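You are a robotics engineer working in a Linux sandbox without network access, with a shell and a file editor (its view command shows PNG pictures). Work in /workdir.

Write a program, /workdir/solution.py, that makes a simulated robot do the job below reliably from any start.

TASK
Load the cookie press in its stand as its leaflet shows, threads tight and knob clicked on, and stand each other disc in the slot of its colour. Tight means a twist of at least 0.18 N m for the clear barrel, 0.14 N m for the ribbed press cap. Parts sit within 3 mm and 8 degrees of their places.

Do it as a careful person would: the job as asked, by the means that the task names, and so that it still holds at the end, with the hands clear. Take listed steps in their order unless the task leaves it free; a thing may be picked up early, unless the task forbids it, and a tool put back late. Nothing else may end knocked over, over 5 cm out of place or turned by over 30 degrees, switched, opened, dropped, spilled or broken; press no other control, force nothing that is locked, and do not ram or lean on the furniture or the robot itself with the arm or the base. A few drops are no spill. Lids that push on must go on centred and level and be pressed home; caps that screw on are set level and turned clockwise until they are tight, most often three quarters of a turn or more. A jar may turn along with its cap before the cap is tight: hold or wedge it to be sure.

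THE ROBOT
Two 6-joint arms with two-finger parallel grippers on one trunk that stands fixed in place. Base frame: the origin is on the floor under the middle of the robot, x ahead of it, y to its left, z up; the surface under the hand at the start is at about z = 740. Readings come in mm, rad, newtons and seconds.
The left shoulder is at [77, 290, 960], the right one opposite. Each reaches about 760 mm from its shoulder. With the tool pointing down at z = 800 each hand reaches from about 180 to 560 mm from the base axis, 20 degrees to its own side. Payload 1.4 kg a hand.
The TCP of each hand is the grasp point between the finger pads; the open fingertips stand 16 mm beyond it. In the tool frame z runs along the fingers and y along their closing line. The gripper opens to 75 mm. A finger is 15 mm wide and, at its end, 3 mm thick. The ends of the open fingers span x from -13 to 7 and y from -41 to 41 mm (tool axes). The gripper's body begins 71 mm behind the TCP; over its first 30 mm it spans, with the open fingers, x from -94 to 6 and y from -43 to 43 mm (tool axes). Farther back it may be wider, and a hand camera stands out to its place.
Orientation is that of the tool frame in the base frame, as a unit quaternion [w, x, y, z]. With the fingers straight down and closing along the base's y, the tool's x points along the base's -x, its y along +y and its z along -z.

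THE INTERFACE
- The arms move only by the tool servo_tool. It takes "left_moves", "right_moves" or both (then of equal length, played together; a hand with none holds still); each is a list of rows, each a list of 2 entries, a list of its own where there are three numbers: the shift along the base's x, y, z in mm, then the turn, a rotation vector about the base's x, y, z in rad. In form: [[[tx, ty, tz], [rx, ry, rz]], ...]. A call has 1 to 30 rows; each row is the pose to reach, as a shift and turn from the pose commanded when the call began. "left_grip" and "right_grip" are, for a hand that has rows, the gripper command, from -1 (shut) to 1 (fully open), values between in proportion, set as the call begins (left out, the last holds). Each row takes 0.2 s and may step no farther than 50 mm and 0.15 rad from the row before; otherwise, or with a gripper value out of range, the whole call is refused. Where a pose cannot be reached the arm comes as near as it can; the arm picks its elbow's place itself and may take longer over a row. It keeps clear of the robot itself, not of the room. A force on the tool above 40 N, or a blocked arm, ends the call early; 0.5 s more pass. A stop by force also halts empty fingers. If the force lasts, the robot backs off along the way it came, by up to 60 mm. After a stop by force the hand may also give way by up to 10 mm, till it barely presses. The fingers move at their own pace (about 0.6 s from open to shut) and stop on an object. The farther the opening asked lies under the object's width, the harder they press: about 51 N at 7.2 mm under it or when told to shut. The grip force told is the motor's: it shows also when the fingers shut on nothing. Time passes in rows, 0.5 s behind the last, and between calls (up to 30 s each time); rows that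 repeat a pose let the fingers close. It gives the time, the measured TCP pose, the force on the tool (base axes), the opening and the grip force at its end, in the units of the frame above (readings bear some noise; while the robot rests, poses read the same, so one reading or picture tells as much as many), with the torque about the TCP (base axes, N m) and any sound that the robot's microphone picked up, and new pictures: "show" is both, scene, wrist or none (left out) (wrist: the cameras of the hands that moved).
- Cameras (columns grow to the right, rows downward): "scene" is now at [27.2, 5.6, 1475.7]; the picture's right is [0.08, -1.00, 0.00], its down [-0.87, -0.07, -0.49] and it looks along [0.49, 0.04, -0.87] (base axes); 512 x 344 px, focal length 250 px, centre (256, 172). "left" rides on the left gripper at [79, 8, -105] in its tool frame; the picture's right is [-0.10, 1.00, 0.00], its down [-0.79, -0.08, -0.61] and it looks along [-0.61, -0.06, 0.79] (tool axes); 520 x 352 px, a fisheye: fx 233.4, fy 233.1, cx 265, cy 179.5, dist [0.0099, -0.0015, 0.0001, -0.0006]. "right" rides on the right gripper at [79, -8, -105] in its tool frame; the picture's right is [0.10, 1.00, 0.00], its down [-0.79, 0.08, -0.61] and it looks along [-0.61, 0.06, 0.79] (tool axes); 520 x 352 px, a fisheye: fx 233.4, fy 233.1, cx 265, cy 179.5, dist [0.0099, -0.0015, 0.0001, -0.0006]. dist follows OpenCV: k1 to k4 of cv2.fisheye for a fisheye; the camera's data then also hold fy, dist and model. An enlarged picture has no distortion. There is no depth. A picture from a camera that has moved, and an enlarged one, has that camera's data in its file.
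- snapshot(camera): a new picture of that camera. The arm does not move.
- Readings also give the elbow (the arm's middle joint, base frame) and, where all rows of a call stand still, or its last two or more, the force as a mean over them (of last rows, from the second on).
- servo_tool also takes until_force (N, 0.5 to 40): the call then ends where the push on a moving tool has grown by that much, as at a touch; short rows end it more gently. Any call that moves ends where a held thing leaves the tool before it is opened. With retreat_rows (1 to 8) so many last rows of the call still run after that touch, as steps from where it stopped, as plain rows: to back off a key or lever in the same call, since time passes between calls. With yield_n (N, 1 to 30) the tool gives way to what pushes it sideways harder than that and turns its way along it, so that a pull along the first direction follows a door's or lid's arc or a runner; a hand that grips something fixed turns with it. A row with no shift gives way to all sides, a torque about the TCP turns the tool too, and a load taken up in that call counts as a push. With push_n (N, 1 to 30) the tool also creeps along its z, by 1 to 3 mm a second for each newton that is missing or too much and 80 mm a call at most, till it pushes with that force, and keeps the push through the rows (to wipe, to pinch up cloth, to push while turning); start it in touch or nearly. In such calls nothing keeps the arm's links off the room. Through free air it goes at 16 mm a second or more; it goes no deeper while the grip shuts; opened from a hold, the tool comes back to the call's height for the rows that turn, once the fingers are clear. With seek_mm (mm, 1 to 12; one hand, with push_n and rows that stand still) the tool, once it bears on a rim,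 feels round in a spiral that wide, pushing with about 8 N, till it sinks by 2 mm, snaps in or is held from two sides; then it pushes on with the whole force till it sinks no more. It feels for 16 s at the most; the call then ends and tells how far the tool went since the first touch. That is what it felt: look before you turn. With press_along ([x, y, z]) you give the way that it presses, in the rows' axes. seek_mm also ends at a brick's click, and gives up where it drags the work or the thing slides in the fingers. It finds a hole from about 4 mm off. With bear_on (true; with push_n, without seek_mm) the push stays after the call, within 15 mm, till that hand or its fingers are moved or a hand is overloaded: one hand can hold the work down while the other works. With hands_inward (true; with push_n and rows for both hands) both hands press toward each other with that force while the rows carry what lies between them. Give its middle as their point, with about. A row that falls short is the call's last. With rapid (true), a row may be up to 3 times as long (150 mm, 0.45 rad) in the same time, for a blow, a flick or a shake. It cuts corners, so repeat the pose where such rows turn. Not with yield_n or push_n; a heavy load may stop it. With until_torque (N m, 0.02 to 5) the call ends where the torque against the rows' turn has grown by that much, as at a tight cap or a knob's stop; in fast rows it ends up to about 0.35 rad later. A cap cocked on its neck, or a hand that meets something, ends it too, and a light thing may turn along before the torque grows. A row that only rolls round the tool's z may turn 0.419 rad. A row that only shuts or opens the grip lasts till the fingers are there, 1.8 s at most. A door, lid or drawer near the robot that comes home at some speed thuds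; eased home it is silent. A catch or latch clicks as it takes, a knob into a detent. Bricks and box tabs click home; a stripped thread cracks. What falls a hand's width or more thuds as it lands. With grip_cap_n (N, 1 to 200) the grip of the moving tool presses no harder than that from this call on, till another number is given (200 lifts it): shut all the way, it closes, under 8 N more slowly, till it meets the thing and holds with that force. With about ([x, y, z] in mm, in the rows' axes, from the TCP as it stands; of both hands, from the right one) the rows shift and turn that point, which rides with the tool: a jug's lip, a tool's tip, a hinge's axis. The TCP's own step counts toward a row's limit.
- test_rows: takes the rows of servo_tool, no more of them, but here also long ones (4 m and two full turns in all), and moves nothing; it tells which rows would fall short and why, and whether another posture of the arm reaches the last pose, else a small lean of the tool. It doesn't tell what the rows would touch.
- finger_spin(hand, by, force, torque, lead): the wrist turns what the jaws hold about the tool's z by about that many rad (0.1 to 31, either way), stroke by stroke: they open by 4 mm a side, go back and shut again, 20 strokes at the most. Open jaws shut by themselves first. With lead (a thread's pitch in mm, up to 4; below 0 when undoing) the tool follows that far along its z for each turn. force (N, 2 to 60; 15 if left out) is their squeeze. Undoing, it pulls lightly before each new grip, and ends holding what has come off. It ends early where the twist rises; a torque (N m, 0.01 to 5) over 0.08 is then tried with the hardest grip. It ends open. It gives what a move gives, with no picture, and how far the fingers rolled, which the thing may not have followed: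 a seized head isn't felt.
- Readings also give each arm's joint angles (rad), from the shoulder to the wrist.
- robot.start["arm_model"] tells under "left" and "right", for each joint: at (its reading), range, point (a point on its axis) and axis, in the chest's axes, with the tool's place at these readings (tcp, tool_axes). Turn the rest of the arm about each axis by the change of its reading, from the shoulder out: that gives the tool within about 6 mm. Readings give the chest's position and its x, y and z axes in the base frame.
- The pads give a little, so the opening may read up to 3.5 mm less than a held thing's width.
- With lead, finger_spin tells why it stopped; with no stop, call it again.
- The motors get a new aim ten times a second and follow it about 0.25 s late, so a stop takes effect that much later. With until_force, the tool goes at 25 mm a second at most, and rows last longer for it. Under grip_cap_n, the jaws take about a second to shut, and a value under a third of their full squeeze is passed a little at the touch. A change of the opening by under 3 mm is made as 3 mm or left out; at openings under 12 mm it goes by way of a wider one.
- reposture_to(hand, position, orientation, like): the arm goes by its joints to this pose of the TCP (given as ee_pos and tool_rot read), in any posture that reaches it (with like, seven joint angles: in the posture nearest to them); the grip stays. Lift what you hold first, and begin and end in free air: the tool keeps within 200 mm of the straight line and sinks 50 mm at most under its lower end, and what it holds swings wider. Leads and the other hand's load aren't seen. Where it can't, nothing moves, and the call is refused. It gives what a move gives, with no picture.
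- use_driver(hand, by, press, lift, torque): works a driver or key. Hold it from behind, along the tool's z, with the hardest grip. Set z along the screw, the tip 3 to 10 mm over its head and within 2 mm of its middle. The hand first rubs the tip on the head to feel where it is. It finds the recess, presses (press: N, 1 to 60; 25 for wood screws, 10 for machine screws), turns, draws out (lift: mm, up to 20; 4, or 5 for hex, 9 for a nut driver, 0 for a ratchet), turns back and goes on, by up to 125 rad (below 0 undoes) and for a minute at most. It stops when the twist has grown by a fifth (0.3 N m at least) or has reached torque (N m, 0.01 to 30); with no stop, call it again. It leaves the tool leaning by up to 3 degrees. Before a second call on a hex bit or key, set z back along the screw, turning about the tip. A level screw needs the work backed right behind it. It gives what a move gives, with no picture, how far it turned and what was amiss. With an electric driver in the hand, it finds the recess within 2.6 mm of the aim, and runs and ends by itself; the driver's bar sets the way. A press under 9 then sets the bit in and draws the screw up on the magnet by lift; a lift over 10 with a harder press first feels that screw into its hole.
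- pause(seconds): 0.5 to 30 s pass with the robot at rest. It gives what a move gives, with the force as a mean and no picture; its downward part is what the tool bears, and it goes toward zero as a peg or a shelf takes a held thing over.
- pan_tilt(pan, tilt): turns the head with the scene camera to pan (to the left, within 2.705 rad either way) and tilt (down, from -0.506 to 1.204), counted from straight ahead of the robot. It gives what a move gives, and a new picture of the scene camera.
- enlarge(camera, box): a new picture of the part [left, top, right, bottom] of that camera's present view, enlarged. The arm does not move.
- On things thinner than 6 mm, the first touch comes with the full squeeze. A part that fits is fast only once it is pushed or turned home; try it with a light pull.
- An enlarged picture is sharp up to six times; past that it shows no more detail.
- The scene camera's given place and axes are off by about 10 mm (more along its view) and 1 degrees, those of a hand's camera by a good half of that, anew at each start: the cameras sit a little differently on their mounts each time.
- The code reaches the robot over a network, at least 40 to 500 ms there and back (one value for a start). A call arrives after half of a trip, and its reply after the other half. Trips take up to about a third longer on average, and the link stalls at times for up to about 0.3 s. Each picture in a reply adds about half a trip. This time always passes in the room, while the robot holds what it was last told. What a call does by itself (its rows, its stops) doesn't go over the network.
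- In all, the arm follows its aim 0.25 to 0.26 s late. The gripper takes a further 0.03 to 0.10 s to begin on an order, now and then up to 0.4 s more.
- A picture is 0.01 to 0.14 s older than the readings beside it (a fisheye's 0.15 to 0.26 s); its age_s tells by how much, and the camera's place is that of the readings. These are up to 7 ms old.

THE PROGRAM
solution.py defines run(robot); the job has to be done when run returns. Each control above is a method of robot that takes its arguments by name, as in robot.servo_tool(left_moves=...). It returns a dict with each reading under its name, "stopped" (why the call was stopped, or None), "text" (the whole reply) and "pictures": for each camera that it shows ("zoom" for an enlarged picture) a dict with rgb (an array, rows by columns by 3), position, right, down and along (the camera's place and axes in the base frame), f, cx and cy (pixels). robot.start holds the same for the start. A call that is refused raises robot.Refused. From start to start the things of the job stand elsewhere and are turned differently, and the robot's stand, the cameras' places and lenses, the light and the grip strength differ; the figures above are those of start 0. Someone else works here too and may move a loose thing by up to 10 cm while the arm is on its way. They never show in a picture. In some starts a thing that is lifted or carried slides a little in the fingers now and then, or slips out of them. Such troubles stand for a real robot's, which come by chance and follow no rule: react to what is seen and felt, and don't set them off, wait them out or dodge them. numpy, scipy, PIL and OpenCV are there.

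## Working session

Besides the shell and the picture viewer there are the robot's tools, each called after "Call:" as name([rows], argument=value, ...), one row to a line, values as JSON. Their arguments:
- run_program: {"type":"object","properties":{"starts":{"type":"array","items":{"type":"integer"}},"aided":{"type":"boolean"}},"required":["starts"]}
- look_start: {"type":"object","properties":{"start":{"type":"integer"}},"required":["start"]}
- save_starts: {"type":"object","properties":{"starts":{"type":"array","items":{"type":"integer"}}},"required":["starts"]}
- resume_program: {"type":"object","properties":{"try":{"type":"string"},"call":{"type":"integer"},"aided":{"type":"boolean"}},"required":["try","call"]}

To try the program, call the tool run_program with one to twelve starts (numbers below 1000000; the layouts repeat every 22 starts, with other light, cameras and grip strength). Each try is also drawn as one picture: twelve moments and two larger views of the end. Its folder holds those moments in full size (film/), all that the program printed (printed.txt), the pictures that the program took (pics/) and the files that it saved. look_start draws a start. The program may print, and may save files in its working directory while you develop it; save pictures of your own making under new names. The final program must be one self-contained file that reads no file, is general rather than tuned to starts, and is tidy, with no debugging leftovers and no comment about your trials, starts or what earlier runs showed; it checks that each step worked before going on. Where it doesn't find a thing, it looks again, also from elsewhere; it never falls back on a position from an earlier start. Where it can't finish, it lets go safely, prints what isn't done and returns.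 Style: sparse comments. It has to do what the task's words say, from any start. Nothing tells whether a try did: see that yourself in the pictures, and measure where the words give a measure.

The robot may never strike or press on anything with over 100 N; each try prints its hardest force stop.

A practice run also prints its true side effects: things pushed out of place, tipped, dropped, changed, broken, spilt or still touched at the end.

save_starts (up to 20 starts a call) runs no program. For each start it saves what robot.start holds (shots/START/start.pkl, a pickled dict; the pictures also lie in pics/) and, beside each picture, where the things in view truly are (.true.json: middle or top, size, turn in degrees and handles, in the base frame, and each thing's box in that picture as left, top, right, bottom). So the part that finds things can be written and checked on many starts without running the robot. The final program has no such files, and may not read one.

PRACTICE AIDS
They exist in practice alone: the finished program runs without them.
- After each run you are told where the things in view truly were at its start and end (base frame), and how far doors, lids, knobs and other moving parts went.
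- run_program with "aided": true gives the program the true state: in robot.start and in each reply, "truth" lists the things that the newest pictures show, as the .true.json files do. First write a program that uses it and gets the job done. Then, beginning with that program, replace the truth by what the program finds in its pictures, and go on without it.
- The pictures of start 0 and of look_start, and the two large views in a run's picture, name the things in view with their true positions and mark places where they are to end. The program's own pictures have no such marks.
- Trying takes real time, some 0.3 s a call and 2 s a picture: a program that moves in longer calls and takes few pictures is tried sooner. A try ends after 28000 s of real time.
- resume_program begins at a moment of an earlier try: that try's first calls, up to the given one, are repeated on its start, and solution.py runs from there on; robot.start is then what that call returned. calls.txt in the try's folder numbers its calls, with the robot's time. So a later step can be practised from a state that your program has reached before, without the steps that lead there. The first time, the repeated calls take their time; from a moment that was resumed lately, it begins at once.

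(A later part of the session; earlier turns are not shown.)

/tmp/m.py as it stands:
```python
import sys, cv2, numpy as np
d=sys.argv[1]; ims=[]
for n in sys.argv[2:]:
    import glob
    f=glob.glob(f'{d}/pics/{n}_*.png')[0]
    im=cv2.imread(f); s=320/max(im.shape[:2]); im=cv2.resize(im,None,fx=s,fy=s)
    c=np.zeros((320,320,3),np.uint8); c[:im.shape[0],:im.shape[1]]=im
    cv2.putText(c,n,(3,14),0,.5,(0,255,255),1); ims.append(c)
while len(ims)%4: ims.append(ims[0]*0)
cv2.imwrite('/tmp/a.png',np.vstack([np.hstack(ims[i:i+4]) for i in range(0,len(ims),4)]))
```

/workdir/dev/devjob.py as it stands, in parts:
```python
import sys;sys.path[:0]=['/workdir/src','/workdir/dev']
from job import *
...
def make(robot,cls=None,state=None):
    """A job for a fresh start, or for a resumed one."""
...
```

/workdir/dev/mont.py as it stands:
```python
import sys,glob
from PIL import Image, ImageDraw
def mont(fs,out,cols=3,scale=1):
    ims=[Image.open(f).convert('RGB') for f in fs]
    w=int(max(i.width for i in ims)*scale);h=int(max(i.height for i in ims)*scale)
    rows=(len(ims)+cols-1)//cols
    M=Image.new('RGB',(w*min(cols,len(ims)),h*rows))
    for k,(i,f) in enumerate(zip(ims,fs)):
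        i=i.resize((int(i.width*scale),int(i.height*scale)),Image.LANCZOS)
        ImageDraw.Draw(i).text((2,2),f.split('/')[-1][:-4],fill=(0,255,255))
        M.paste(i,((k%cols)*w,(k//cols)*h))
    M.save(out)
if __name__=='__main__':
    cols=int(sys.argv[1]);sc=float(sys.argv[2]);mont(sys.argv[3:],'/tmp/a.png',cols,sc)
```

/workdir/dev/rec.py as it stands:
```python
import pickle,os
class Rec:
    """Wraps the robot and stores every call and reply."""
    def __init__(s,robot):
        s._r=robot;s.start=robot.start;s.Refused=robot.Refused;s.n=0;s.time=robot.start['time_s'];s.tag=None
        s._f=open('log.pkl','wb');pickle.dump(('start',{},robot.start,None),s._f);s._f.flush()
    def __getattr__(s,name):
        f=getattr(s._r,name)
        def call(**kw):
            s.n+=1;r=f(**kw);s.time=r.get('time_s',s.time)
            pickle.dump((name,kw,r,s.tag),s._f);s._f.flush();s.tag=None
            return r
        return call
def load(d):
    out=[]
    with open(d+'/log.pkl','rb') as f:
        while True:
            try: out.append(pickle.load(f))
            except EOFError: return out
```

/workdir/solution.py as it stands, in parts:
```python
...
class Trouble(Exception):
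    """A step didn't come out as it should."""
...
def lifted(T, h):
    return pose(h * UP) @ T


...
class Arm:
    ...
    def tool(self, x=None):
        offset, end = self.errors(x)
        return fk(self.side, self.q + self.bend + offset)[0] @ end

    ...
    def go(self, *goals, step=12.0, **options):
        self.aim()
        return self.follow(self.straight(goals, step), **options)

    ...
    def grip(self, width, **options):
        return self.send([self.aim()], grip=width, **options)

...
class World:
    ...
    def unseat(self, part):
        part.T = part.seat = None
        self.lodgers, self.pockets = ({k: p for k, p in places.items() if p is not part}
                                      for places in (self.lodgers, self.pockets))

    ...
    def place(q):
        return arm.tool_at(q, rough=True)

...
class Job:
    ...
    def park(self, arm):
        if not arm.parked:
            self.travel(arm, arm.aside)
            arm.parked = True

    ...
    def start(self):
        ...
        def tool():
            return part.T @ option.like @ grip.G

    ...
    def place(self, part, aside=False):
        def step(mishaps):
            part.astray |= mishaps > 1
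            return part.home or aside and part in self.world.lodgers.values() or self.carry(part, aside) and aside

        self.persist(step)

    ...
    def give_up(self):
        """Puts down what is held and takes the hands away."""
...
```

Call:
run_program(starts=[336,337,338,339,340,341,342,343,344,345,346,347])

```text
start 336: the program ran to its end; ended at 601 s after 364 calls; force stops 0; side effects: none; picture: runs/060_start336/film.png
truly, at the start (base frame, mm): slate press stand middle [448.0, -150.0, 755.0], turned -93.0 degrees; nozzle ring middle [324.0, -13.0, 750.0], turned 34.0 degrees; tree disc middle [350.0, 206.0, 759.0], turned -116.0 degrees; chilled dough log middle [320.0, -195.0, 765.0], turned -165.0 degrees; press piston middle [341.0, -302.0, 779.0], turned -100.0 degrees; star disc middle [581.0, -178.0, 769.0], turned 8.0 degrees; heart disc middle [572.0, -106.0, 769.0], turned 8.0 degrees; fish disc middle [586.0, -213.0, 769.0], turned 8.0 degrees; shell disc middle [577.0, -142.0, 769.0], turned 8.0 degrees; clear barrel middle [472.0, 122.0, 764.0], turned 169.0 degrees; ribbed press cap middle [477.0, -403.0, 748.0], turned -170.0 degrees; black palm knob middle [616.0, -412.0, 754.0], turned 51.0 degrees; dough coaster middle [375.0, -435.0, 742.0], turned 90.0 degrees; disc rest middle [350.0, 206.0, 749.0], turned 64.0 degrees; white disc holder middle [579.0, -160.0, 749.0], turned -82.0 degrees; purple lead middle [365.0, 320.0, 742.0]
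truly, at the end (base frame, mm): slate press stand middle [448.0, -150.0, 755.0], turned -93.0 degrees; nozzle ring middle [453.0, -65.0, 772.0], turned 25.0 degrees; chilled dough log middle [453.0, -65.0, 797.0], turned -169.0 degrees; press piston middle [453.0, -65.0, 861.0], turned -74.0 degrees; star disc middle [447.0, -155.0, 772.0], turned -3.0 degrees; heart disc middle [447.0, -190.0, 772.0], turned 178.0 degrees; fish disc middle [445.0, -224.0, 772.0], turned 177.0 degrees; shell disc middle [441.0, -259.0, 772.0], turned 177.0 degrees; clear barrel middle [453.0, -65.0, 819.0], turned 30.0 degrees; ribbed press cap middle [453.0, -65.0, 864.0], turned -131.0 degrees; black palm knob middle [453.0, -65.0, 902.0], turned 92.0 degrees; dough coaster middle [375.0, -435.0, 742.0], turned 90.0 degrees; blue lead middle [364.0, 436.0, 742.0]; purple lead middle [365.0, 320.0, 742.0]; blue flat plug middle [462.0, 462.0, 745.0], turned -90.0 degrees

start 337: the program ran to its end; ended at 685 s after 399 calls; force stops 0; side effects: none; picture: runs/060_start337/film.png
truly, at the start (base frame, mm): slate press stand middle [399.0, 39.0, 755.0], turned -87.0 degrees; nozzle ring middle [273.0, 59.0, 750.0], turned -146.0 degrees; tree disc middle [369.0, 247.0, 759.0], turned -127.0 degrees; chilled dough log middle [396.0, -309.0, 765.0], turned 180.0 degrees; press piston middle [238.0, -211.0, 779.0], turned 96.0 degrees; star disc middle [516.0, -30.0, 769.0], turned -7.0 degrees; heart disc middle [525.0, 42.0, 769.0], turned -7.0 degrees; fish disc middle [512.0, -66.0, 769.0], turned -7.0 degrees; shell disc middle [521.0, 6.0, 769.0], turned -7.0 degrees; clear barrel middle [572.0, 159.0, 764.0], turned 86.0 degrees; ribbed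 press cap middle [432.0, -159.0, 748.0], turned -163.0 degrees; black palm knob middle [350.0, -186.0, 754.0], turned 140.0 degrees; disc rest middle [369.0, 247.0, 749.0], turned 53.0 degrees; dough coaster middle [325.0, -285.0, 742.0], turned 90.0 degrees; white disc holder middle [519.0, -12.0, 749.0], turned -97.0 degrees; purple round plug middle [413.0, 444.0, 746.0], turned -90.0 degrees
truly, at the end (base frame, mm): slate press stand middle [400.0, 39.0, 755.0], turned -87.0 degrees; nozzle ring middle [395.0, 124.0, 772.0], turned -148.0 degrees; tree disc middle [394.0, 124.0, 770.0], turned -139.0 degrees; chilled dough log middle [395.0, 123.0, 797.0], turned -131.0 degrees; press piston middle [395.0, 124.0, 861.0], turned 158.0 degrees; star disc middle [401.0, 34.0, 772.0], turned -176.0 degrees; heart disc middle [403.0, 0.0, 772.0], turned -176.0 degrees; fish disc middle [405.0, -36.0, 772.0], turned -177.0 degrees; shell disc middle [407.0, -71.0, 772.0], turned -177.0 degrees; clear barrel middle [395.0, 124.0, 819.0], turned -143.0 degrees; ribbed press cap middle [395.0, 124.0, 864.0], turned -133.0 degrees; black palm knob middle [395.0, 124.0, 902.0], turned 173.0 degrees; purple lead middle [315.0, 470.0, 742.0]; blue lead middle [314.0, 586.0, 742.0]; dough coaster middle [325.0, -285.0, 742.0], turned 90.0 degrees; purple round plug middle [413.0, 444.0, 746.0], turned -90.0 degrees

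start 338: the program ran to its end; ended at 740 s after 386 calls; force stops 0; side effects: none; picture: runs/060_start338/film.png
truly, at the start (base frame, mm): slate press stand middle [402.0, -28.0, 755.0], turned 92.0 degrees; nozzle ring middle [505.0, 122.0, 750.0], turned -96.0 degrees; tree disc middle [288.0, 109.0, 759.0], turned -83.0 degrees; chilled dough log middle [416.0, -438.0, 765.0], turned -139.0 degrees; press piston middle [331.0, -212.0, 779.0], turned -116.0 degrees; heart disc middle [523.0, 21.0, 769.0], turned 0.0 degrees; fish disc middle [523.0, -87.0, 769.0], turned 0.0 degrees; shell disc middle [523.0, -15.0, 769.0], turned 0.0 degrees; clear barrel middle [467.0, 206.0, 764.0], turned -156.0 degrees; ribbed press cap middle [288.0, -82.0, 748.0], turned -96.0 degrees; black palm knob middle [497.0, -326.0, 754.0], turned 33.0 degrees; disc rest middle [288.0, 109.0, 749.0], turned 97.0 degrees; white disc holder middle [523.0, -33.0, 749.0], turned -90.0 degrees; dough coaster middle [325.0, -385.0, 742.0], turned 90.0 degrees; purple round plug middle [413.0, 344.0, 746.0], turned -90.0 degrees; purple lead middle [315.0, 370.0, 742.0]
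truly, at the end (base frame, mm): slate press stand middle [402.0, -28.0, 755.0], turned 92.0 degrees; nozzle ring middle [405.0, -113.0, 772.0], turned -150.0 degrees; tree disc middle [404.0, -112.0, 770.0], turned -101.0 degrees; chilled dough log middle [405.0, -113.0, 797.0], turned -93.0 degrees; press piston middle [405.0, -113.0, 861.0], turned -115.0 degrees; star disc middle [401.0, -23.0, 772.0], turned 2.0 degrees; heart disc middle [400.0, 12.0, 772.0], turned -179.0 degrees; fish disc middle [399.0, 47.0, 772.0], turned -178.0 degrees; shell disc middle [398.0, 83.0, 772.0], turned -179.0 degrees; clear barrel middle [405.0, -113.0, 819.0], turned 3.0 degrees; ribbed press cap middle [405.0, -113.0, 864.0], turned -141.0 degrees; black palm knob middle [405.0, -113.0, 902.0], turned 50.0 degrees; blue lead middle [315.0, 486.0, 742.0]; purple lead middle [315.0, 370.0, 742.0]; dough coaster middle [325.0, -385.0, 742.0], turned 90.0 degrees; blue round plug middle [413.0, 460.0, 746.0], turned -90.0 degrees

start 339: the program ran to its end; ended at 690 s after 371 calls; force stops 0; side effects: none; picture: runs/060_start339/film.png
truly, at the start (base frame, mm): slate press stand middle [457.0, 56.0, 755.0], turned 53.0 degrees; nozzle ring middle [515.0, 260.0, 750.0], turned -94.0 degrees; tree disc middle [425.0, 320.0, 759.0], turned -90.0 degrees; chilled dough log middle [355.0, -310.0, 765.0], turned 148.0 degrees; press piston middle [467.0, -130.0, 779.0], turned -165.0 degrees; star disc middle [632.0, 40.0, 769.0], turned 3.0 degrees; heart disc middle [628.0, 112.0, 769.0], turned 3.0 degrees; fish disc middle [634.0, 4.0, 769.0], turned 3.0 degrees; clear barrel middle [338.0, 333.0, 764.0], turned 54.0 degrees; ribbed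 press cap middle [588.0, -275.0, 748.0], turned 38.0 degrees; black palm knob middle [634.0, -126.0, 754.0], turned -167.0 degrees; disc rest middle [425.0, 320.0, 749.0], turned 90.0 degrees; dough coaster middle [425.0, -285.0, 742.0], turned 90.0 degrees; purple lead middle [415.0, 470.0, 742.0]; purple round plug middle [513.0, 444.0, 746.0], turned -90.0 degrees; purple flat plug middle [512.0, 496.0, 745.0], turned -90.0 degrees
truly, at the end (base frame, mm): slate press stand middle [457.0, 56.0, 755.0], turned 53.0 degrees; nozzle ring middle [406.0, -12.0, 772.0], turned -129.0 degrees; tree disc middle [406.0, -13.0, 770.0], turned -147.0 degrees; chilled dough log middle [407.0, -12.0, 797.0], turned -158.0 degrees; press piston middle [407.0, -12.0, 861.0], turned -158.0 degrees; star disc middle [461.0, 59.0, 772.0], turned 142.0 degrees; heart disc middle [482.0, 87.0, 772.0], turned 143.0 degrees; fish disc middle [502.0, 116.0, 772.0], turned 143.0 degrees; shell disc middle [524.0, 143.0, 772.0], turned 143.0 degrees; clear barrel middle [406.0, -12.0, 819.0], turned 118.0 degrees; ribbed press cap middle [406.0, -12.0, 864.0], turned 74.0 degrees; black palm knob middle [407.0, -12.0, 902.0], turned -145.0 degrees; purple lead middle [415.0, 470.0, 742.0]; blue lead middle [415.0, 586.0, 742.0]; disc rest middle [425.0, 320.0, 749.0], turned 90.0 degrees; dough coaster middle [425.0, -285.0, 742.0], turned 90.0 degrees

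start 340: the program ran to its end; ended at 820 s after 422 calls; force stops 0; side effects: none; picture: runs/060_start340/film.png
truly, at the start (base frame, mm): slate press stand middle [410.0, 39.0, 755.0], turned -91.0 degrees; nozzle ring middle [304.0, 357.0, 750.0], turned -7.0 degrees; tree disc middle [407.0, 366.0, 759.0], turned -98.0 degrees; chilled dough log middle [588.0, -306.0, 765.0], turned 82.0 degrees; press piston middle [263.0, -206.0, 779.0], turned -161.0 degrees; star disc middle [534.0, 15.0, 769.0], turned 6.0 degrees; heart disc middle [526.0, 86.0, 769.0], turned 6.0 degrees; fish disc middle [538.0, -21.0, 769.0], turned 6.0 degrees; shell disc middle [530.0, 50.0, 769.0], turned 6.0 degrees; clear barrel middle [461.0, 241.0, 764.0], turned 160.0 degrees; ribbed press cap middle [276.0, -37.0, 748.0], turned 133.0 degrees; black palm knob middle [441.0, -179.0, 754.0], turned 65.0 degrees; dough coaster middle [325.0, -285.0, 742.0], turned 90.0 degrees; white disc holder middle [532.0, 32.0, 749.0], turned -84.0 degrees; disc rest middle [407.0, 366.0, 749.0], turned 82.0 degrees; cookie press leaflet middle [698.0, -29.0, 873.0], turned -86.0 degrees
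truly, at the end (base frame, mm): slate press stand middle [410.0, 39.0, 755.0], turned -91.0 degrees; nozzle ring middle [412.0, 124.0, 772.0], turned -32.0 degrees; tree disc middle [411.0, 124.0, 770.0], turned -101.0 degrees; chilled dough log middle [412.0, 125.0, 797.0], turned 124.0 degrees; press piston middle [412.0, 124.0, 861.0], turned -118.0 degrees; star disc middle [411.0, 34.0, 772.0], turned 180.0 degrees; heart disc middle [408.0, -1.0, 772.0], turned 179.0 degrees; fish disc middle [408.0, -36.0, 772.0], turned 179.0 degrees; shell disc middle [409.0, -71.0, 772.0], turned 179.0 degrees; clear barrel middle [412.0, 124.0, 819.0], turned 47.0 degrees; ribbed press cap middle [412.0, 124.0, 864.0], turned 160.0 degrees; black palm knob middle [412.0, 124.0, 902.0], turned 94.0 degrees; purple lead middle [315.0, 470.0, 742.0]; blue lead middle [314.0, 586.0, 742.0]; dough coaster middle [325.0, -285.0, 742.0], turned 90.0 degrees; purple round plug middle [413.0, 444.0, 746.0], turned -90.0 degrees

start 341: the program ran to its end; ended at 702 s after 443 calls; force stops 0; side effects: none; picture: runs/060_start341/film.png
truly, at the start (base frame, mm): slate press stand middle [400.0, -14.0, 755.0], turned -135.0 degrees; nozzle ring middle [571.0, 244.0, 750.0], turned 99.0 degrees; tree disc middle [389.0, 243.0, 759.0], turned -88.0 degrees; chilled dough log middle [306.0, -340.0, 765.0], turned 178.0 degrees; press piston middle [359.0, -190.0, 779.0], turned -35.0 degrees; heart disc middle [602.0, 59.0, 769.0], turned -7.0 degrees; shell disc middle [597.0, 24.0, 769.0], turned -7.0 degrees; clear barrel middle [399.0, 350.0, 765.0], turned -4.0 degrees; ribbed press cap middle [460.0, -227.0, 748.0], turned -50.0 degrees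; black palm knob middle [551.0, -262.0, 754.0], turned 33.0 degrees; dough coaster middle [375.0, -335.0, 742.0], turned 90.0 degrees; disc rest middle [389.0, 243.0, 749.0], turned 92.0 degrees; white disc holder middle [595.0, 6.0, 749.0], turned -97.0 degrees; purple lead middle [365.0, 420.0, 742.0]; purple round plug middle [463.0, 394.0, 746.0], turned -90.0 degrees; purple flat plug middle [462.0, 446.0, 745.0], turned -90.0 degrees
truly, at the end (base frame, mm): slate press stand middle [400.0, -14.0, 755.0], turned -135.0 degrees; nozzle ring middle [461.0, 46.0, 772.0], turned 44.0 degrees; tree disc middle [461.0, 46.0, 770.0], turned -89.0 degrees; chilled dough log middle [462.0, 46.0, 797.0], turned -79.0 degrees; press piston middle [461.0, 46.0, 861.0], turned -6.0 degrees; star disc middle [397.0, -19.0, 772.0], turned 135.0 degrees; heart disc middle [371.0, -42.0, 772.0], turned 135.0 degrees; fish disc middle [348.0, -68.0, 772.0], turned 135.0 degrees; shell disc middle [324.0, -92.0, 772.0], turned 135.0 degrees; clear barrel middle [461.0, 46.0, 819.0], turned 122.0 degrees; ribbed press cap middle [461.0, 46.0, 864.0], turned -21.0 degrees; black palm knob middle [461.0, 46.0, 902.0], turned 78.0 degrees; purple lead middle [365.0, 420.0, 742.0]; blue lead middle [365.0, 536.0, 742.0]; dough coaster middle [375.0, -335.0, 742.0], turned 90.0 degrees; purple flat plug middle [462.0, 446.0, 745.0], turned -90.0 degrees

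start 342: the program ran to its end; ended at 614 s after 353 calls; force stops 0; side effects: none; picture: runs/060_start342/film.png
truly, at the start (base frame, mm): slate press stand middle [343.0, -40.0, 755.0], turned 97.0 degrees; nozzle ring middle [536.0, 163.0, 750.0], turned -5.0 degrees; tree disc middle [367.0, 222.0, 759.0], turned -109.0 degrees; chilled dough log middle [428.0, -226.0, 765.0], turned 101.0 degrees; press piston middle [587.0, -268.0, 779.0], turned -39.0 degrees; star disc middle [490.0, 11.0, 769.0], turned 12.0 degrees; heart disc middle [476.0, 82.0, 769.0], turned 12.0 degrees; fish disc middle [497.0, -24.0, 769.0], turned 12.0 degrees; shell disc middle [483.0, 47.0, 769.0], turned 12.0 degrees; clear barrel middle [604.0, 39.0, 764.0], turned 169.0 degrees; ribbed press cap middle [465.0, -147.0, 748.0], turned 63.0 degrees; black palm knob middle [305.0, -257.0, 754.0], turned -166.0 degrees; blue lead middle [364.0, 486.0, 742.0]; purple lead middle [365.0, 370.0, 742.0]; blue round plug middle [463.0, 460.0, 746.0], turned -90.0 degrees; purple flat plug middle [462.0, 396.0, 745.0], turned -90.0 degrees
truly, at the end (base frame, mm): slate press stand middle [343.0, -40.0, 755.0], turned 97.0 degrees; nozzle ring middle [354.0, -125.0, 772.0], turned -25.0 degrees; tree disc middle [354.0, -125.0, 770.0], turned -143.0 degrees; chilled dough log middle [354.0, -126.0, 797.0], turned 122.0 degrees; star disc middle [341.0, -36.0, 772.0], turned 8.0 degrees; heart disc middle [337.0, -1.0, 772.0], turned -173.0 degrees; fish disc middle [333.0, 34.0, 772.0], turned -173.0 degrees; shell disc middle [328.0, 69.0, 772.0], turned -172.0 degrees; clear barrel middle [354.0, -125.0, 819.0], turned -8.0 degrees; ribbed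 press cap middle [354.0, -125.0, 864.0], turned 80.0 degrees; black palm knob middle [354.0, -125.0, 902.0], turned -145.0 degrees; blue lead middle [364.0, 486.0, 742.0]; purple lead middle [365.0, 370.0, 742.0]; dough coaster middle [375.0, -385.0, 742.0], turned 90.0 degrees; blue round plug middle [463.0, 460.0, 746.0], turned -90.0 degrees; blue flat plug middle [462.0, 512.0, 745.0], turned -90.0 degrees

start 343: the program ran to its end; ended at 646 s after 378 calls; force stops 0; side effects: none; picture: runs/060_start343/film.png
truly, at the start (base frame, mm): slate press stand middle [421.0, -9.0, 755.0], turned -83.0 degrees; nozzle ring middle [285.0, 311.0, 750.0], turned -60.0 degrees; tree disc middle [274.0, 199.0, 759.0], turned -59.0 degrees; chilled dough log middle [466.0, -194.0, 765.0], turned -77.0 degrees; press piston middle [610.0, -347.0, 779.0], turned -67.0 degrees; star disc middle [548.0, -115.0, 769.0], turned 1.0 degrees; heart disc middle [546.0, -43.0, 769.0], turned 1.0 degrees; fish disc middle [549.0, -151.0, 769.0], turned 1.0 degrees; shell disc middle [547.0, -79.0, 769.0], turned 1.0 degrees; clear barrel middle [438.0, 252.0, 764.0], turned -16.0 degrees; ribbed press cap middle [267.0, -108.0, 748.0], turned 33.0 degrees; black palm knob middle [291.0, -193.0, 754.0], turned -16.0 degrees; dough coaster middle [325.0, -335.0, 742.0], turned 90.0 degrees; disc rest middle [274.0, 199.0, 749.0], turned 121.0 degrees; white disc holder middle [547.0, -97.0, 749.0], turned -89.0 degrees; cookie press leaflet middle [726.0, -74.0, 873.0], turned -91.0 degrees
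truly, at the end (base frame, mm): slate press stand middle [422.0, -9.0, 755.0], turned -83.0 degrees; nozzle ring middle [411.0, 75.0, 772.0], turned -145.0 degrees; tree disc middle [412.0, 76.0, 770.0], turned -55.0 degrees; chilled dough log middle [412.0, 76.0, 797.0], turned -75.0 degrees; press piston middle [412.0, 75.0, 861.0], turned -17.0 degrees; star disc middle [423.0, -14.0, 772.0], turned 7.0 degrees; heart disc middle [428.0, -49.0, 772.0], turned -173.0 degrees; fish disc middle [430.0, -83.0, 772.0], turned -173.0 degrees; shell disc middle [436.0, -118.0, 772.0], turned -173.0 degrees; clear barrel middle [411.0, 75.0, 819.0], turned 173.0 degrees; ribbed press cap middle [411.0, 75.0, 864.0], turned 67.0 degrees; black palm knob middle [412.0, 75.0, 902.0], turned 20.0 degrees; purple lead middle [315.0, 420.0, 742.0]; blue lead middle [315.0, 536.0, 742.0]; dough coaster middle [325.0, -335.0, 742.0], turned 90.0 degrees; blue round plug middle [413.0, 510.0, 746.0], turned -90.0 degrees

start 344: the program ran to its end; ended at 686 s after 397 calls; force stops 0; side effects: none; picture: runs/060_start344/film.png
truly, at the start (base frame, mm): slate press stand middle [359.0, -54.0, 755.0], turned 92.0 degrees; nozzle ring middle [647.0, 366.0, 750.0], turned 73.0 degrees; tree disc middle [389.0, 336.0, 759.0], turned -98.0 degrees; chilled dough log middle [525.0, 4.0, 765.0], turned -116.0 degrees; press piston middle [574.0, -219.0, 779.0], turned -151.0 degrees; star disc middle [518.0, 123.0, 769.0], turned -29.0 degrees; heart disc middle [553.0, 186.0, 769.0], turned -29.0 degrees; fish disc middle [501.0, 92.0, 769.0], turned -29.0 degrees; shell disc middle [536.0, 155.0, 769.0], turned -29.0 degrees; clear barrel middle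 [395.0, 177.0, 764.0], turned 119.0 degrees; ribbed press cap middle [608.0, -9.0, 748.0], turned -177.0 degrees; black palm knob middle [707.0, -280.0, 754.0], turned -87.0 degrees; disc rest middle [389.0, 336.0, 749.0], turned 82.0 degrees; white disc holder middle [527.0, 139.0, 749.0], turned -119.0 degrees; purple lead middle [415.0, 470.0, 742.0]; dough coaster middle [425.0, -285.0, 742.0], turned 90.0 degrees
truly, at the end (base frame, mm): slate press stand middle [359.0, -54.0, 755.0], turned 92.0 degrees; nozzle ring middle [362.0, -139.0, 772.0], turned -29.0 degrees; tree disc middle [361.0, -139.0, 770.0], turned -175.0 degrees; chilled dough log middle [362.0, -138.0, 797.0], turned -146.0 degrees; press piston middle [362.0, -138.0, 861.0], turned -134.0 degrees; star disc middle [358.0, -48.0, 772.0], turned 2.0 degrees; heart disc middle [356.0, -13.0, 772.0], turned -178.0 degrees; fish disc middle [355.0, 21.0, 772.0], turned -178.0 degrees; shell disc middle [354.0, 56.0, 772.0], turned -178.0 degrees; clear barrel middle [362.0, -139.0, 819.0], turned 13.0 degrees; ribbed press cap middle [362.0, -139.0, 864.0], turned -172.0 degrees; black palm knob middle [362.0, -138.0, 902.0], turned -55.0 degrees; purple lead middle [415.0, 470.0, 742.0]; disc rest middle [389.0, 336.0, 749.0], turned 82.0 degrees; blue lead middle [415.0, 586.0, 742.0]; dough coaster middle [425.0, -285.0, 742.0], turned 90.0 degrees

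start 345: the program ran to its end; ended at 824 s after 438 calls; force stops 0; side effects: none; picture: runs/060_start345/film.png
truly, at the start (base frame, mm): slate press stand middle [405.0, 15.0, 755.0], turned -90.0 degrees; nozzle ring middle [522.0, 162.0, 750.0], turned 11.0 degrees; tree disc middle [444.0, 370.0, 759.0], turned -91.0 degrees; chilled dough log middle [457.0, -206.0, 765.0], turned -154.0 degrees; press piston middle [349.0, -212.0, 779.0], turned -101.0 degrees; heart disc middle [510.0, 77.0, 769.0], turned -4.0 degrees; fish disc middle [503.0, -31.0, 769.0], turned -4.0 degrees; shell disc middle [508.0, 41.0, 769.0], turned -4.0 degrees; clear barrel middle [390.0, 223.0, 764.0], turned 174.0 degrees; ribbed press cap middle [285.0, 96.0, 748.0], turned 103.0 degrees; black palm knob middle [608.0, -250.0, 754.0], turned -66.0 degrees; dough coaster middle [325.0, -285.0, 742.0], turned 90.0 degrees; white disc holder middle [507.0, 23.0, 749.0], turned -94.0 degrees; disc rest middle [444.0, 370.0, 749.0], turned 89.0 degrees; purple round plug middle [413.0, 444.0, 746.0], turned -90.0 degrees; cookie press leaflet middle [690.0, 71.0, 873.0], turned -90.0 degrees
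truly, at the end (base frame, mm): slate press stand middle [405.0, 15.0, 755.0], turned -90.0 degrees; nozzle ring middle [405.0, 100.0, 772.0], turned 29.0 degrees; tree disc middle [405.0, 100.0, 770.0], turned -44.0 degrees; chilled dough log middle [404.0, 100.0, 797.0], turned -141.0 degrees; press piston middle [405.0, 100.0, 861.0], turned -75.0 degrees; star disc middle [404.0, 10.0, 772.0], turned 0.0 degrees; heart disc middle [404.0, -25.0, 772.0], turned 180.0 degrees; fish disc middle [406.0, -60.0, 772.0], turned 180.0 degrees; shell disc middle [404.0, -95.0, 772.0], turned 2.0 degrees; clear barrel middle [405.0, 100.0, 819.0], turned -73.0 degrees; ribbed press cap middle [405.0, 100.0, 864.0], turned 148.0 degrees; black palm knob middle [405.0, 100.0, 902.0], turned -23.0 degrees; purple lead middle [315.0, 470.0, 742.0]; blue lead middle [315.0, 586.0, 742.0]; dough coaster middle [325.0, -285.0, 742.0], turned 90.0 degrees; purple round plug middle [413.0, 444.0, 746.0], turned -90.0 degrees

start 346: the program ran to its end; ended at 633 s after 362 calls; force stops 0; side effects: none; picture: runs/060_start346/film.png
truly, at the start (base frame, mm): slate press stand middle [418.0, -34.0, 755.0], turned -83.0 degrees; nozzle ring middle [572.0, 207.0, 750.0], turned 158.0 degrees; tree disc middle [325.0, 281.0, 759.0], turned -97.0 degrees; chilled dough log middle [300.0, -304.0, 765.0], turned -165.0 degrees; press piston middle [583.0, -154.0, 779.0], turned -134.0 degrees; star disc middle [581.0, -35.0, 769.0], turned 32.0 degrees; heart disc middle [543.0, 25.0, 769.0], turned 32.0 degrees; fish disc middle [601.0, -66.0, 769.0], turned 32.0 degrees; shell disc middle [562.0, -5.0, 769.0], turned 32.0 degrees; clear barrel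 middle [470.0, 287.0, 764.0], turned 121.0 degrees; ribbed press cap middle [572.0, -293.0, 748.0], turned 49.0 degrees; black palm knob middle [453.0, -354.0, 754.0], turned 3.0 degrees; disc rest middle [325.0, 281.0, 749.0], turned 83.0 degrees; dough coaster middle [375.0, -335.0, 742.0], turned 90.0 degrees; white disc holder middle [572.0, -20.0, 749.0], turned -58.0 degrees; purple lead middle [365.0, 420.0, 742.0]
truly, at the end (base frame, mm): slate press stand middle [418.0, -34.0, 755.0], turned -83.0 degrees; nozzle ring middle [408.0, 50.0, 772.0], turned 95.0 degrees; tree disc middle [408.0, 50.0, 770.0], turned -138.0 degrees; chilled dough log middle [409.0, 50.0, 797.0], turned -148.0 degrees; press piston middle [408.0, 50.0, 861.0], turned -97.0 degrees; star disc middle [420.0, -39.0, 772.0], turned -172.0 degrees; heart disc middle [424.0, -74.0, 772.0], turned -173.0 degrees; fish disc middle [426.0, -109.0, 772.0], turned -173.0 degrees; shell disc middle [430.0, -144.0, 772.0], turned -173.0 degrees; clear barrel middle [408.0, 50.0, 819.0], turned -160.0 degrees; ribbed press cap middle [408.0, 50.0, 864.0], turned 97.0 degrees; black palm knob middle [408.0, 50.0, 902.0], turned 54.0 degrees; purple lead middle [365.0, 420.0, 742.0]; blue lead middle [365.0, 536.0, 742.0]; disc rest middle [325.0, 281.0, 749.0], turned 83.0 degrees; dough coaster middle [375.0, -335.0, 742.0], turned 90.0 degrees

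start 347: the program ran to its end; ended at 695 s after 422 calls; force stops 0; side effects: none; picture: runs/060_start347/film.png
truly, at the start (base frame, mm): slate press stand middle [414.0, -34.0, 755.0], turned -80.0 degrees; nozzle ring middle [281.0, 72.0, 750.0], turned -170.0 degrees; tree disc middle [392.0, 339.0, 759.0], turned -75.0 degrees; chilled dough log middle [222.0, -254.0, 765.0], turned 179.0 degrees; press piston middle [294.0, -198.0, 779.0], turned -171.0 degrees; star disc middle [542.0, 52.0, 769.0], turned 0.0 degrees; heart disc middle [542.0, 124.0, 769.0], turned 0.0 degrees; fish disc middle [542.0, 16.0, 769.0], turned 0.0 degrees; shell disc middle [542.0, 88.0, 769.0], turned 0.0 degrees; clear barrel middle [294.0, 237.0, 764.0], turned -11.0 degrees; ribbed press cap middle [450.0, -246.0, 748.0], turned -145.0 degrees; black palm knob middle [297.0, -63.0, 754.0], turned 95.0 degrees; disc rest middle [392.0, 339.0, 749.0], turned 105.0 degrees; white disc holder middle [542.0, 70.0, 749.0], turned -90.0 degrees; dough coaster middle [325.0, -285.0, 742.0], turned 90.0 degrees; purple round plug middle [413.0, 444.0, 746.0], turned -90.0 degrees
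truly, at the end (base frame, mm): slate press stand middle [414.0, -34.0, 755.0], turned -80.0 degrees; nozzle ring middle [398.0, 50.0, 772.0], turned -141.0 degrees; tree disc middle [398.0, 50.0, 770.0], turned -98.0 degrees; chilled dough log middle [398.0, 49.0, 797.0], turned -7.0 degrees; press piston middle [399.0, 49.0, 861.0], turned -179.0 degrees; star disc middle [415.0, -38.0, 772.0], turned 10.0 degrees; heart disc middle [420.0, -73.0, 772.0], turned 11.0 degrees; fish disc middle [428.0, -107.0, 772.0], turned -170.0 degrees; shell disc middle [433.0, -142.0, 772.0], turned -170.0 degrees; clear barrel middle [398.0, 50.0, 819.0], turned 117.0 degrees; ribbed press cap middle [398.0, 50.0, 864.0], turned -122.0 degrees; black palm knob middle [399.0, 49.0, 902.0], turned 121.0 degrees; purple lead middle [315.0, 470.0, 742.0]; blue lead middle [314.0, 586.0, 742.0]; dough coaster middle [325.0, -285.0, 742.0], turned 90.0 degrees; purple round plug middle [413.0, 444.0, 746.0], turned -90.0 degrees
```

```bash
cd /workdir; . dev/env; for d in runs/060_*; do echo $d pan_tilt: $(grep pan_tilt $d/calls.txt | awk '{print $1}' | tr '\n' ' ') printed: $(wc -c < $d/printed.txt); done; cat /tmp/around.py | head -30; cat dev/sol_drop.py; ls runs/060_start336/pics/*.png | sed 's/.*\///' | tr '\n' ' '; echo; ls runs/060_start342/pics/*.png | sed 's/.*\///' | tr '\n' ' '
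```

```text
runs/060_start336 pan_tilt: 7 printed: 0
runs/060_start337 pan_tilt: 7 printed: 0
runs/060_start338 pan_tilt: 7 printed: 0
runs/060_start339 pan_tilt: 7 printed: 0
runs/060_start340 pan_tilt: 7 printed: 0
runs/060_start341 pan_tilt: 7 printed: 0
runs/060_start342 pan_tilt: 7 113 printed: 0
runs/060_start343 pan_tilt: 7 printed: 0
runs/060_start344 pan_tilt: 7 printed: 0
runs/060_start345 pan_tilt: 7 24 printed: 0
runs/060_start346 pan_tilt: 7 printed: 0
runs/060_start347 pan_tilt: 7 printed: 0
import sys,glob,os,subprocess
files=[]
for spec in sys.argv[1:]:
    run,k,b,a=spec.split(':');fs=sorted(glob.glob(f'runs/{run}/pics/*.png'))
    i=[j for j,f in enumerate(fs) if f.endswith('_scene.png')][int(k)]
    files+=[f for f in fs[i-int(b):i]]+fs[i+1:i+1+int(a)]
print([f[9:17]+os.path.basename(f) for f in files])
subprocess.run(['python3','dev/mont.py','4','0.6']+files)
import sys;sys.path[:0]=['/workdir/dev']
from devjob import *
def run(robot):
    j,resumed=make(robot);rng=np.random.default_rng(int(os.getcwd().split('start')[-1]))
    j.start();W=j.world;calm=rng.random()<0.5
    for name in ['piston','palm knob','dough log','nozzle ring','press cap','tree disc','heart disc','fish disc']:
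        try:
            p=W.parts[name]
            o=min(options_at(j.arms,p,p.T,W.obstacles(p),p.grips).values(),key=lambda o:o.cost+(0 if calm else -abs(o.grip.tilt)/12))
            if not j.grasp(p,o) and not j.grasp(p,o): continue
            a=o.arm;j.lift(a)
            spot=free_spots(W,j.arms,p,40)[-1 if a.side=='right' else -2]
            if rng.random()<0.3: spot=apply(W.belief.stand(),(rng.uniform(-30,110),rng.uniform(-40,40),22))
            d=spot-SH[a.side];yaw=np.degrees(np.arctan2(d[1],d[0]))
            for tilt in ([o.grip.tilt] if calm else [-55,-45,-30,0]):
                T=pose(spot+(p.height+rng.uniform(50,110))*UP,hand(yaw,tilt))
                if np.isfinite(pose_cost(a,T,75,W.obstacles(p),5)): break
            j.travel(a,T)
            a.go(pose(rng.normal(0,30,3)*[1,1,0])@T,step=30)
            a.go(T,step=25,grip=75,grip_cap_n=200,hold=3);a.load=None
            j.note('dropped',name,o.grip.tilt,tilt,T[:3,3])
            x=[x for x in j.robot.snapshot(camera='scene')['truth'] if name.split()[-1] in x['name'].split()[-1] and name.split()[0] in x['name']]
            if x: W.fixtures[name]=shell(35,0,40)+[*x[0]['centre'][:2],TABLE]
        except Exception as e:
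            j.note('TROUBLE',repr(e))
            for a in j.arms:
                if a.load: a.grip(75,grip_cap_n=200);a.load=None
    for a in j.arms: j.park(a)
    j.survey.shoot();v=View(j.survey.pictures[0])
    for x in j.robot.snapshot(camera='scene')['truth']:
        if x['name'].split()[-1] in('piston','knob','log','ring','cap','disc'):
            c=np.clip(v.px(np.array(x['centre'],float)),40,[v.w-40,v.h-40]);j.robot.tag=x['name']
            j.robot.enlarge(camera='scene',box=np.r_[c-36,c+36].round().tolist())
    for n in list(W.fixtures):
        if n in W.parts: del W.fixtures[n]
    j.save('end')
000_left.png 000_right.png 000_scene.png 001_zoom.png 004_zoom.png 008_scene.png 009_zoom.png 010_zoom.png 013_left.png 015_left.png 019_right.png 022_right.png 025_zoom.png 033_zoom.png 036_zoom.png 049_zoom.png 053_zoom.png 057_zoom.png 064_zoom.png 067_zoom.png 075_zoom.png 089_zoom.png 092_zoom.png 093_zoom.png 094_zoom.png 097_zoom.png 109_zoom.png 118_zoom.png 126_zoom.png 129_zoom.png 166_zoom.png 169_zoom.png 176_zoom.png 178_zoom.png 194_zoom.png 196_zoom.png 203_zoom.png 206_zoom.png 217_zoom.png 220_zoom.png 227_zoom.png 229_zoom.png 268_zoom.png 270_zoom.png 272_zoom.png 289_zoom.png 292_zoom.png 298_zoom.png 311_zoom.png 314_zoom.png 324_zoom.png 326_zoom.png 336_zoom.png 338_zoom.png 345_zoom.png 347_zoom.png 360_zoom.png 362_zoom.png 372_zoom.png 374_zoom.png 382_zoom.png 384_zoom.png 392_zoom.png 395_zoom.png 407_zoom.png 
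000_left.png 000_right.png 000_scene.png 001_zoom.png 004_zoom.png 008_scene.png 009_zoom.png 010_zoom.png 013_left.png 015_left.png 019_right.png 022_right.png 027_zoom.png 039_zoom.png 042_zoom.png 055_zoom.png 057_zoom.png 061_zoom.png 069_zoom.png 072_zoom.png 075_zoom.png 089_zoom.png 092_zoom.png 101_zoom.png 110_zoom.png 111_zoom.png 112_zoom.png 114_zoom.png 124_zoom.png 133_zoom.png 137_scene.png 138_zoom.png 139_zoom.png 142_zoom.png 149_zoom.png 152_zoom.png 188_zoom.png 190_zoom.png 199_zoom.png 201_zoom.png 208_zoom.png 210_zoom.png 217_zoom.png 220_zoom.png 229_zoom.png 232_zoom.png 240_zoom.png 242_zoom.png 280_zoom.png 282_zoom.png 290_zoom.png 292_zoom.png 304_zoom.png 307_zoom.png 314_zoom.png 316_zoom.png 324_zoom.png 327_zoom.png 338_zoom.png 340_zoom.png 352_zoom.png 354_zoom.png 361_zoom.png 363_zoom.png 373_zoom.png 375_zoom.png 382_zoom.png 384_zoom.png 397_zoom.png 
```

View /workdir/runs/060_start342/film.png

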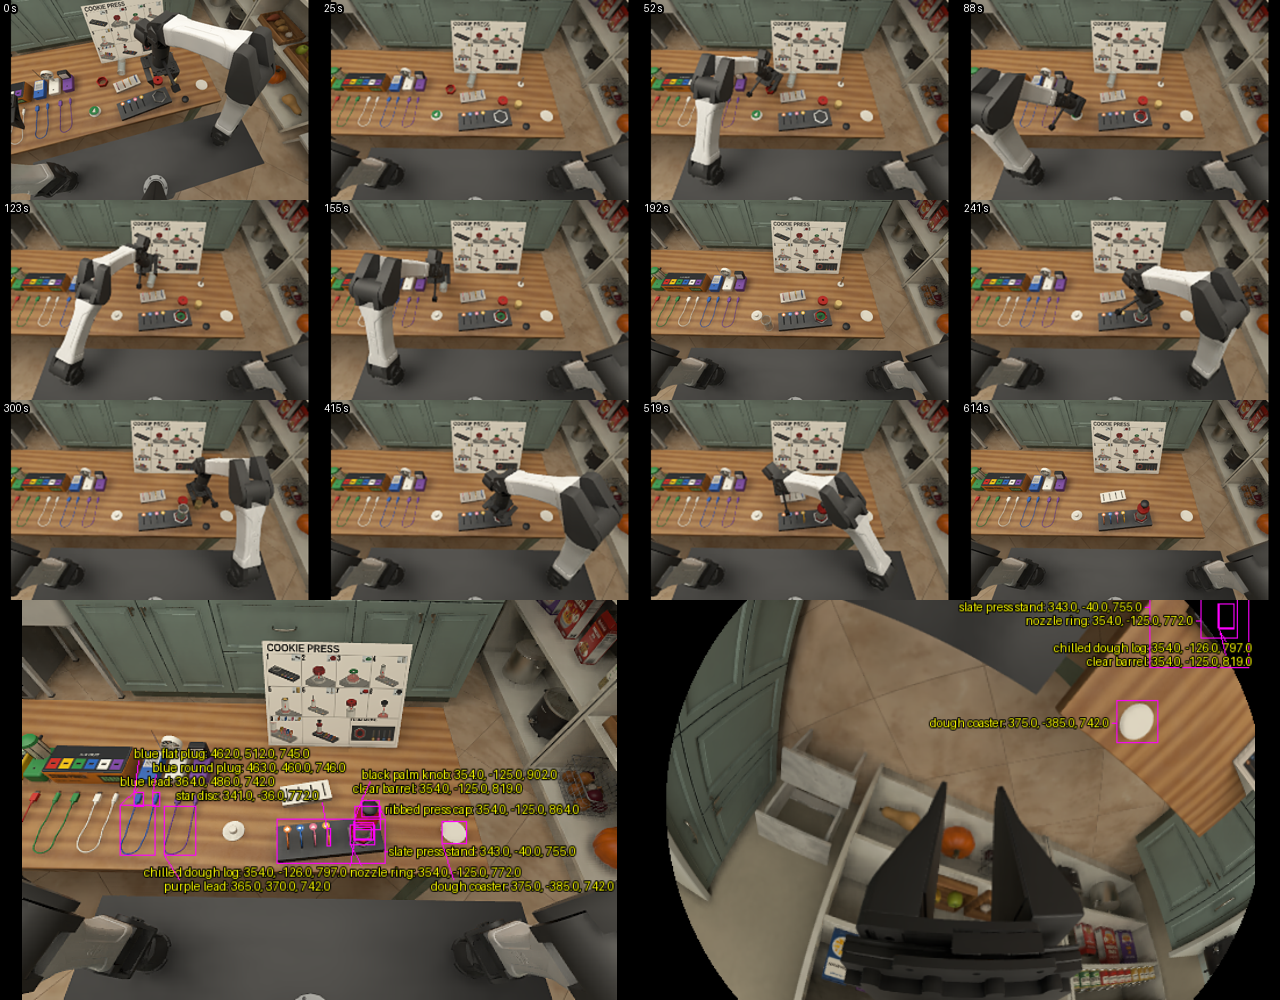

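```bash
cd /workdir; . dev/env; python3 /tmp/m.py runs/060_start336 075 126 129 166; cp /tmp/a.png /tmp/a1.png; python3 /tmp/m.py runs/060_start342 124 133 138 142 220 232 282 292; cp /tmp/a.png /tmp/a2.png; ls runs/060_start345/pics/*.png | sed 's/.*\///' | head -22 | tr '\n' ' '; sed -n 16,30p runs/060_start345/calls.txt | tr '\n' ';'; echo; sed -n 103,118p runs/060_start342/calls.txt | tr '\n' ';'; python3 /tmp/m.py runs/060_start345 $(ls runs/060_start345/pics/*.png | sed 's/.*\///; s/_.*//' | sed -n '13p;14p;15p;17p'); python3 -c "
import cv2,numpy as np
cv2.imwrite('/tmp/a.png',np.vstack([cv2.imread(f) for f in ('/tmp/a1.png','/tmp/a2.png','/tmp/a.png')]))"
```

```text
000_left.png 000_right.png 000_scene.png 001_zoom.png 004_zoom.png 008_scene.png 009_zoom.png 010_zoom.png 013_left.png 015_left.png 019_right.png 022_right.png 026_zoom.png 030_scene.png 031_zoom.png 032_zoom.png 035_zoom.png 046_zoom.png 048_zoom.png 058_zoom.png 061_zoom.png 065_zoom.png 16 33.4 s snapshot;17 36.6 s servo_tool;18 36.9 s snapshot;19 44.6 s servo_tool;20 49.2 s servo_tool;21 49.5 s enlarge;22 52.1 s servo_tool;23 56.5 s servo_tool;24 57.8 s pan_tilt;25 58.1 s enlarge;26 58.5 s enlarge;27 65.2 s servo_tool;28 65.5 s enlarge;29 67.3 s servo_tool;30 69.1 s servo_tool;
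103 167.8 s servo_tool;104 169.2 s servo_tool;105 170.0 s servo_tool;106 171.0 s servo_tool;107 172.9 s servo_tool;108 177.9 s servo_tool;109 183.6 s servo_tool;110 183.7 s enlarge;111 185.8 s servo_tool;112 191.4 s servo_tool;113 192.4 s pan_tilt;114 192.6 s enlarge;115 192.7 s enlarge;116 202.6 s servo_tool;117 202.7 s enlarge;118 204.1 s servo_tool;
```

View /tmp/a.png

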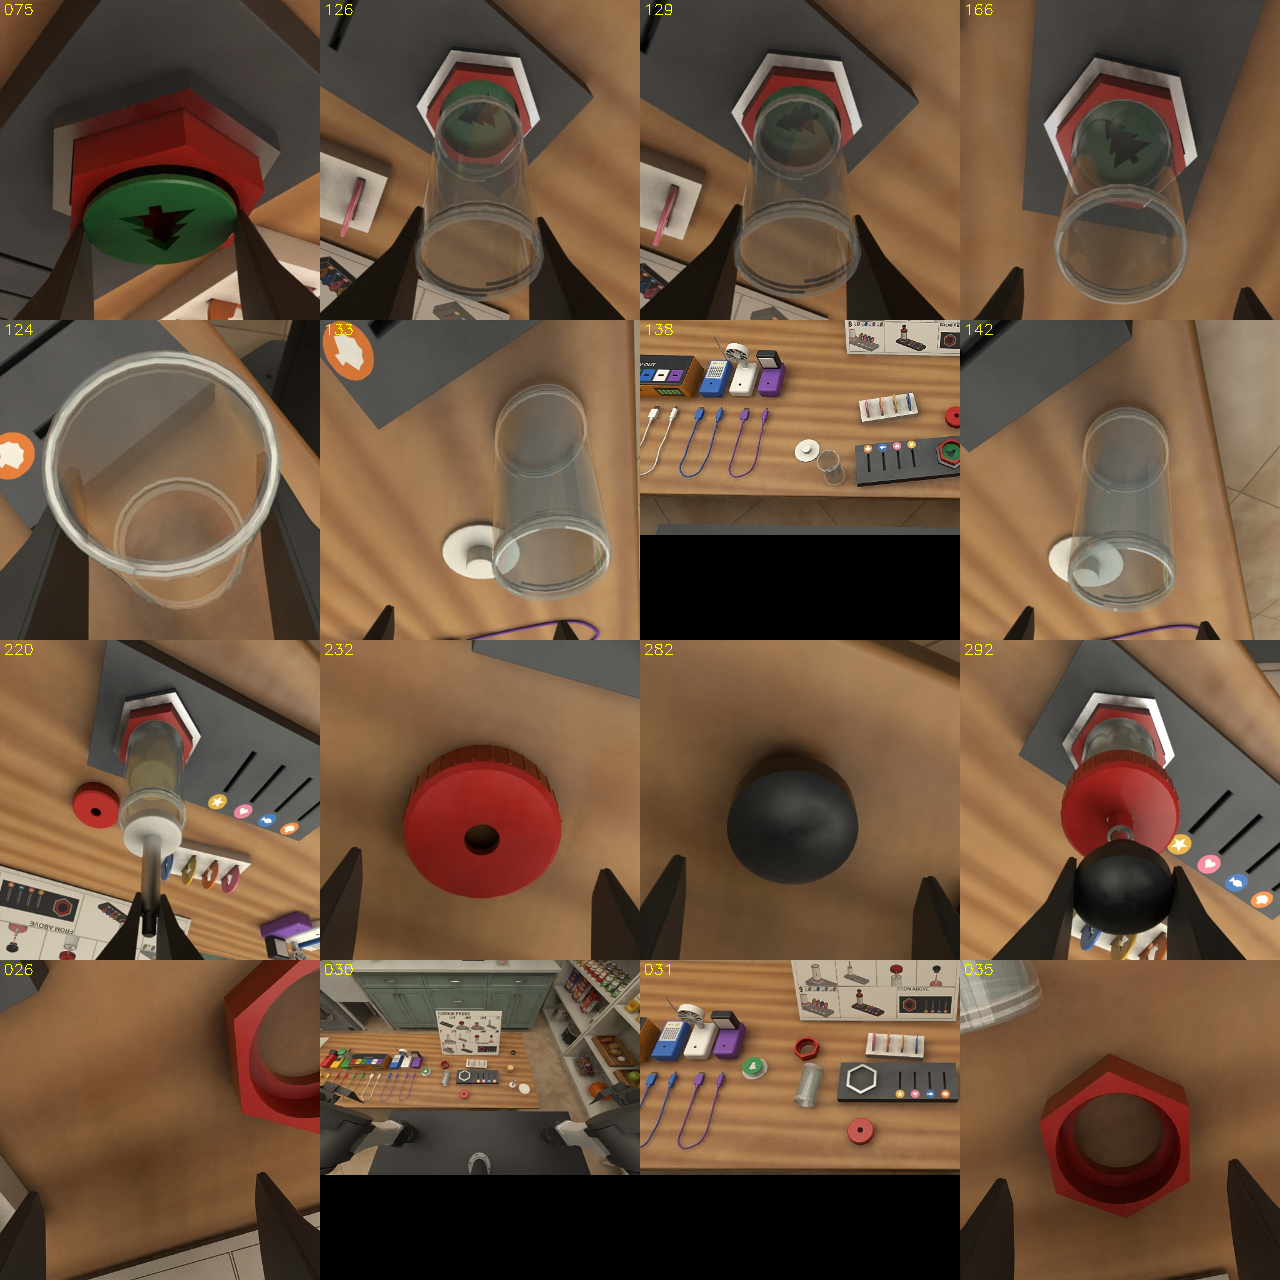

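```bash
cd /workdir; cat > dev/sol_stand.py <<'E'
import sys;sys.path[:0]=['/workdir/src','/workdir/dev']
from devjob import *
class J(Dev):
    done=False
    def lift(s,arm):
        p=arm.load[0]
        if p.name=='clear barrel' and not s.done and abs((arm.tool()@arm.load[1])[2,2])>.9:
            s.done=True; s.world.unseat(p); arm.go(lifted(arm.tool(),3)); arm.grip(66,grip_cap_n=200); arm.go(lifted(arm.tool(),30)); arm.grip(0)
            raise Trouble('injected: let go')
        super().lift(arm)
def run(robot):
    j,_=make(robot,J)
    try:
        j.start()
        for n in ('nozzle ring','tree disc','clear barrel'): j.place(j.world.parts[n])
        for a in j.arms: j.park(a)
        print('DONE injected',j.done)
    except Exception as e:
        print('FAILED',repr(e));j.give_up()
E
cp dev/sol_stand.py solution.py
```

```text
(no output)
```

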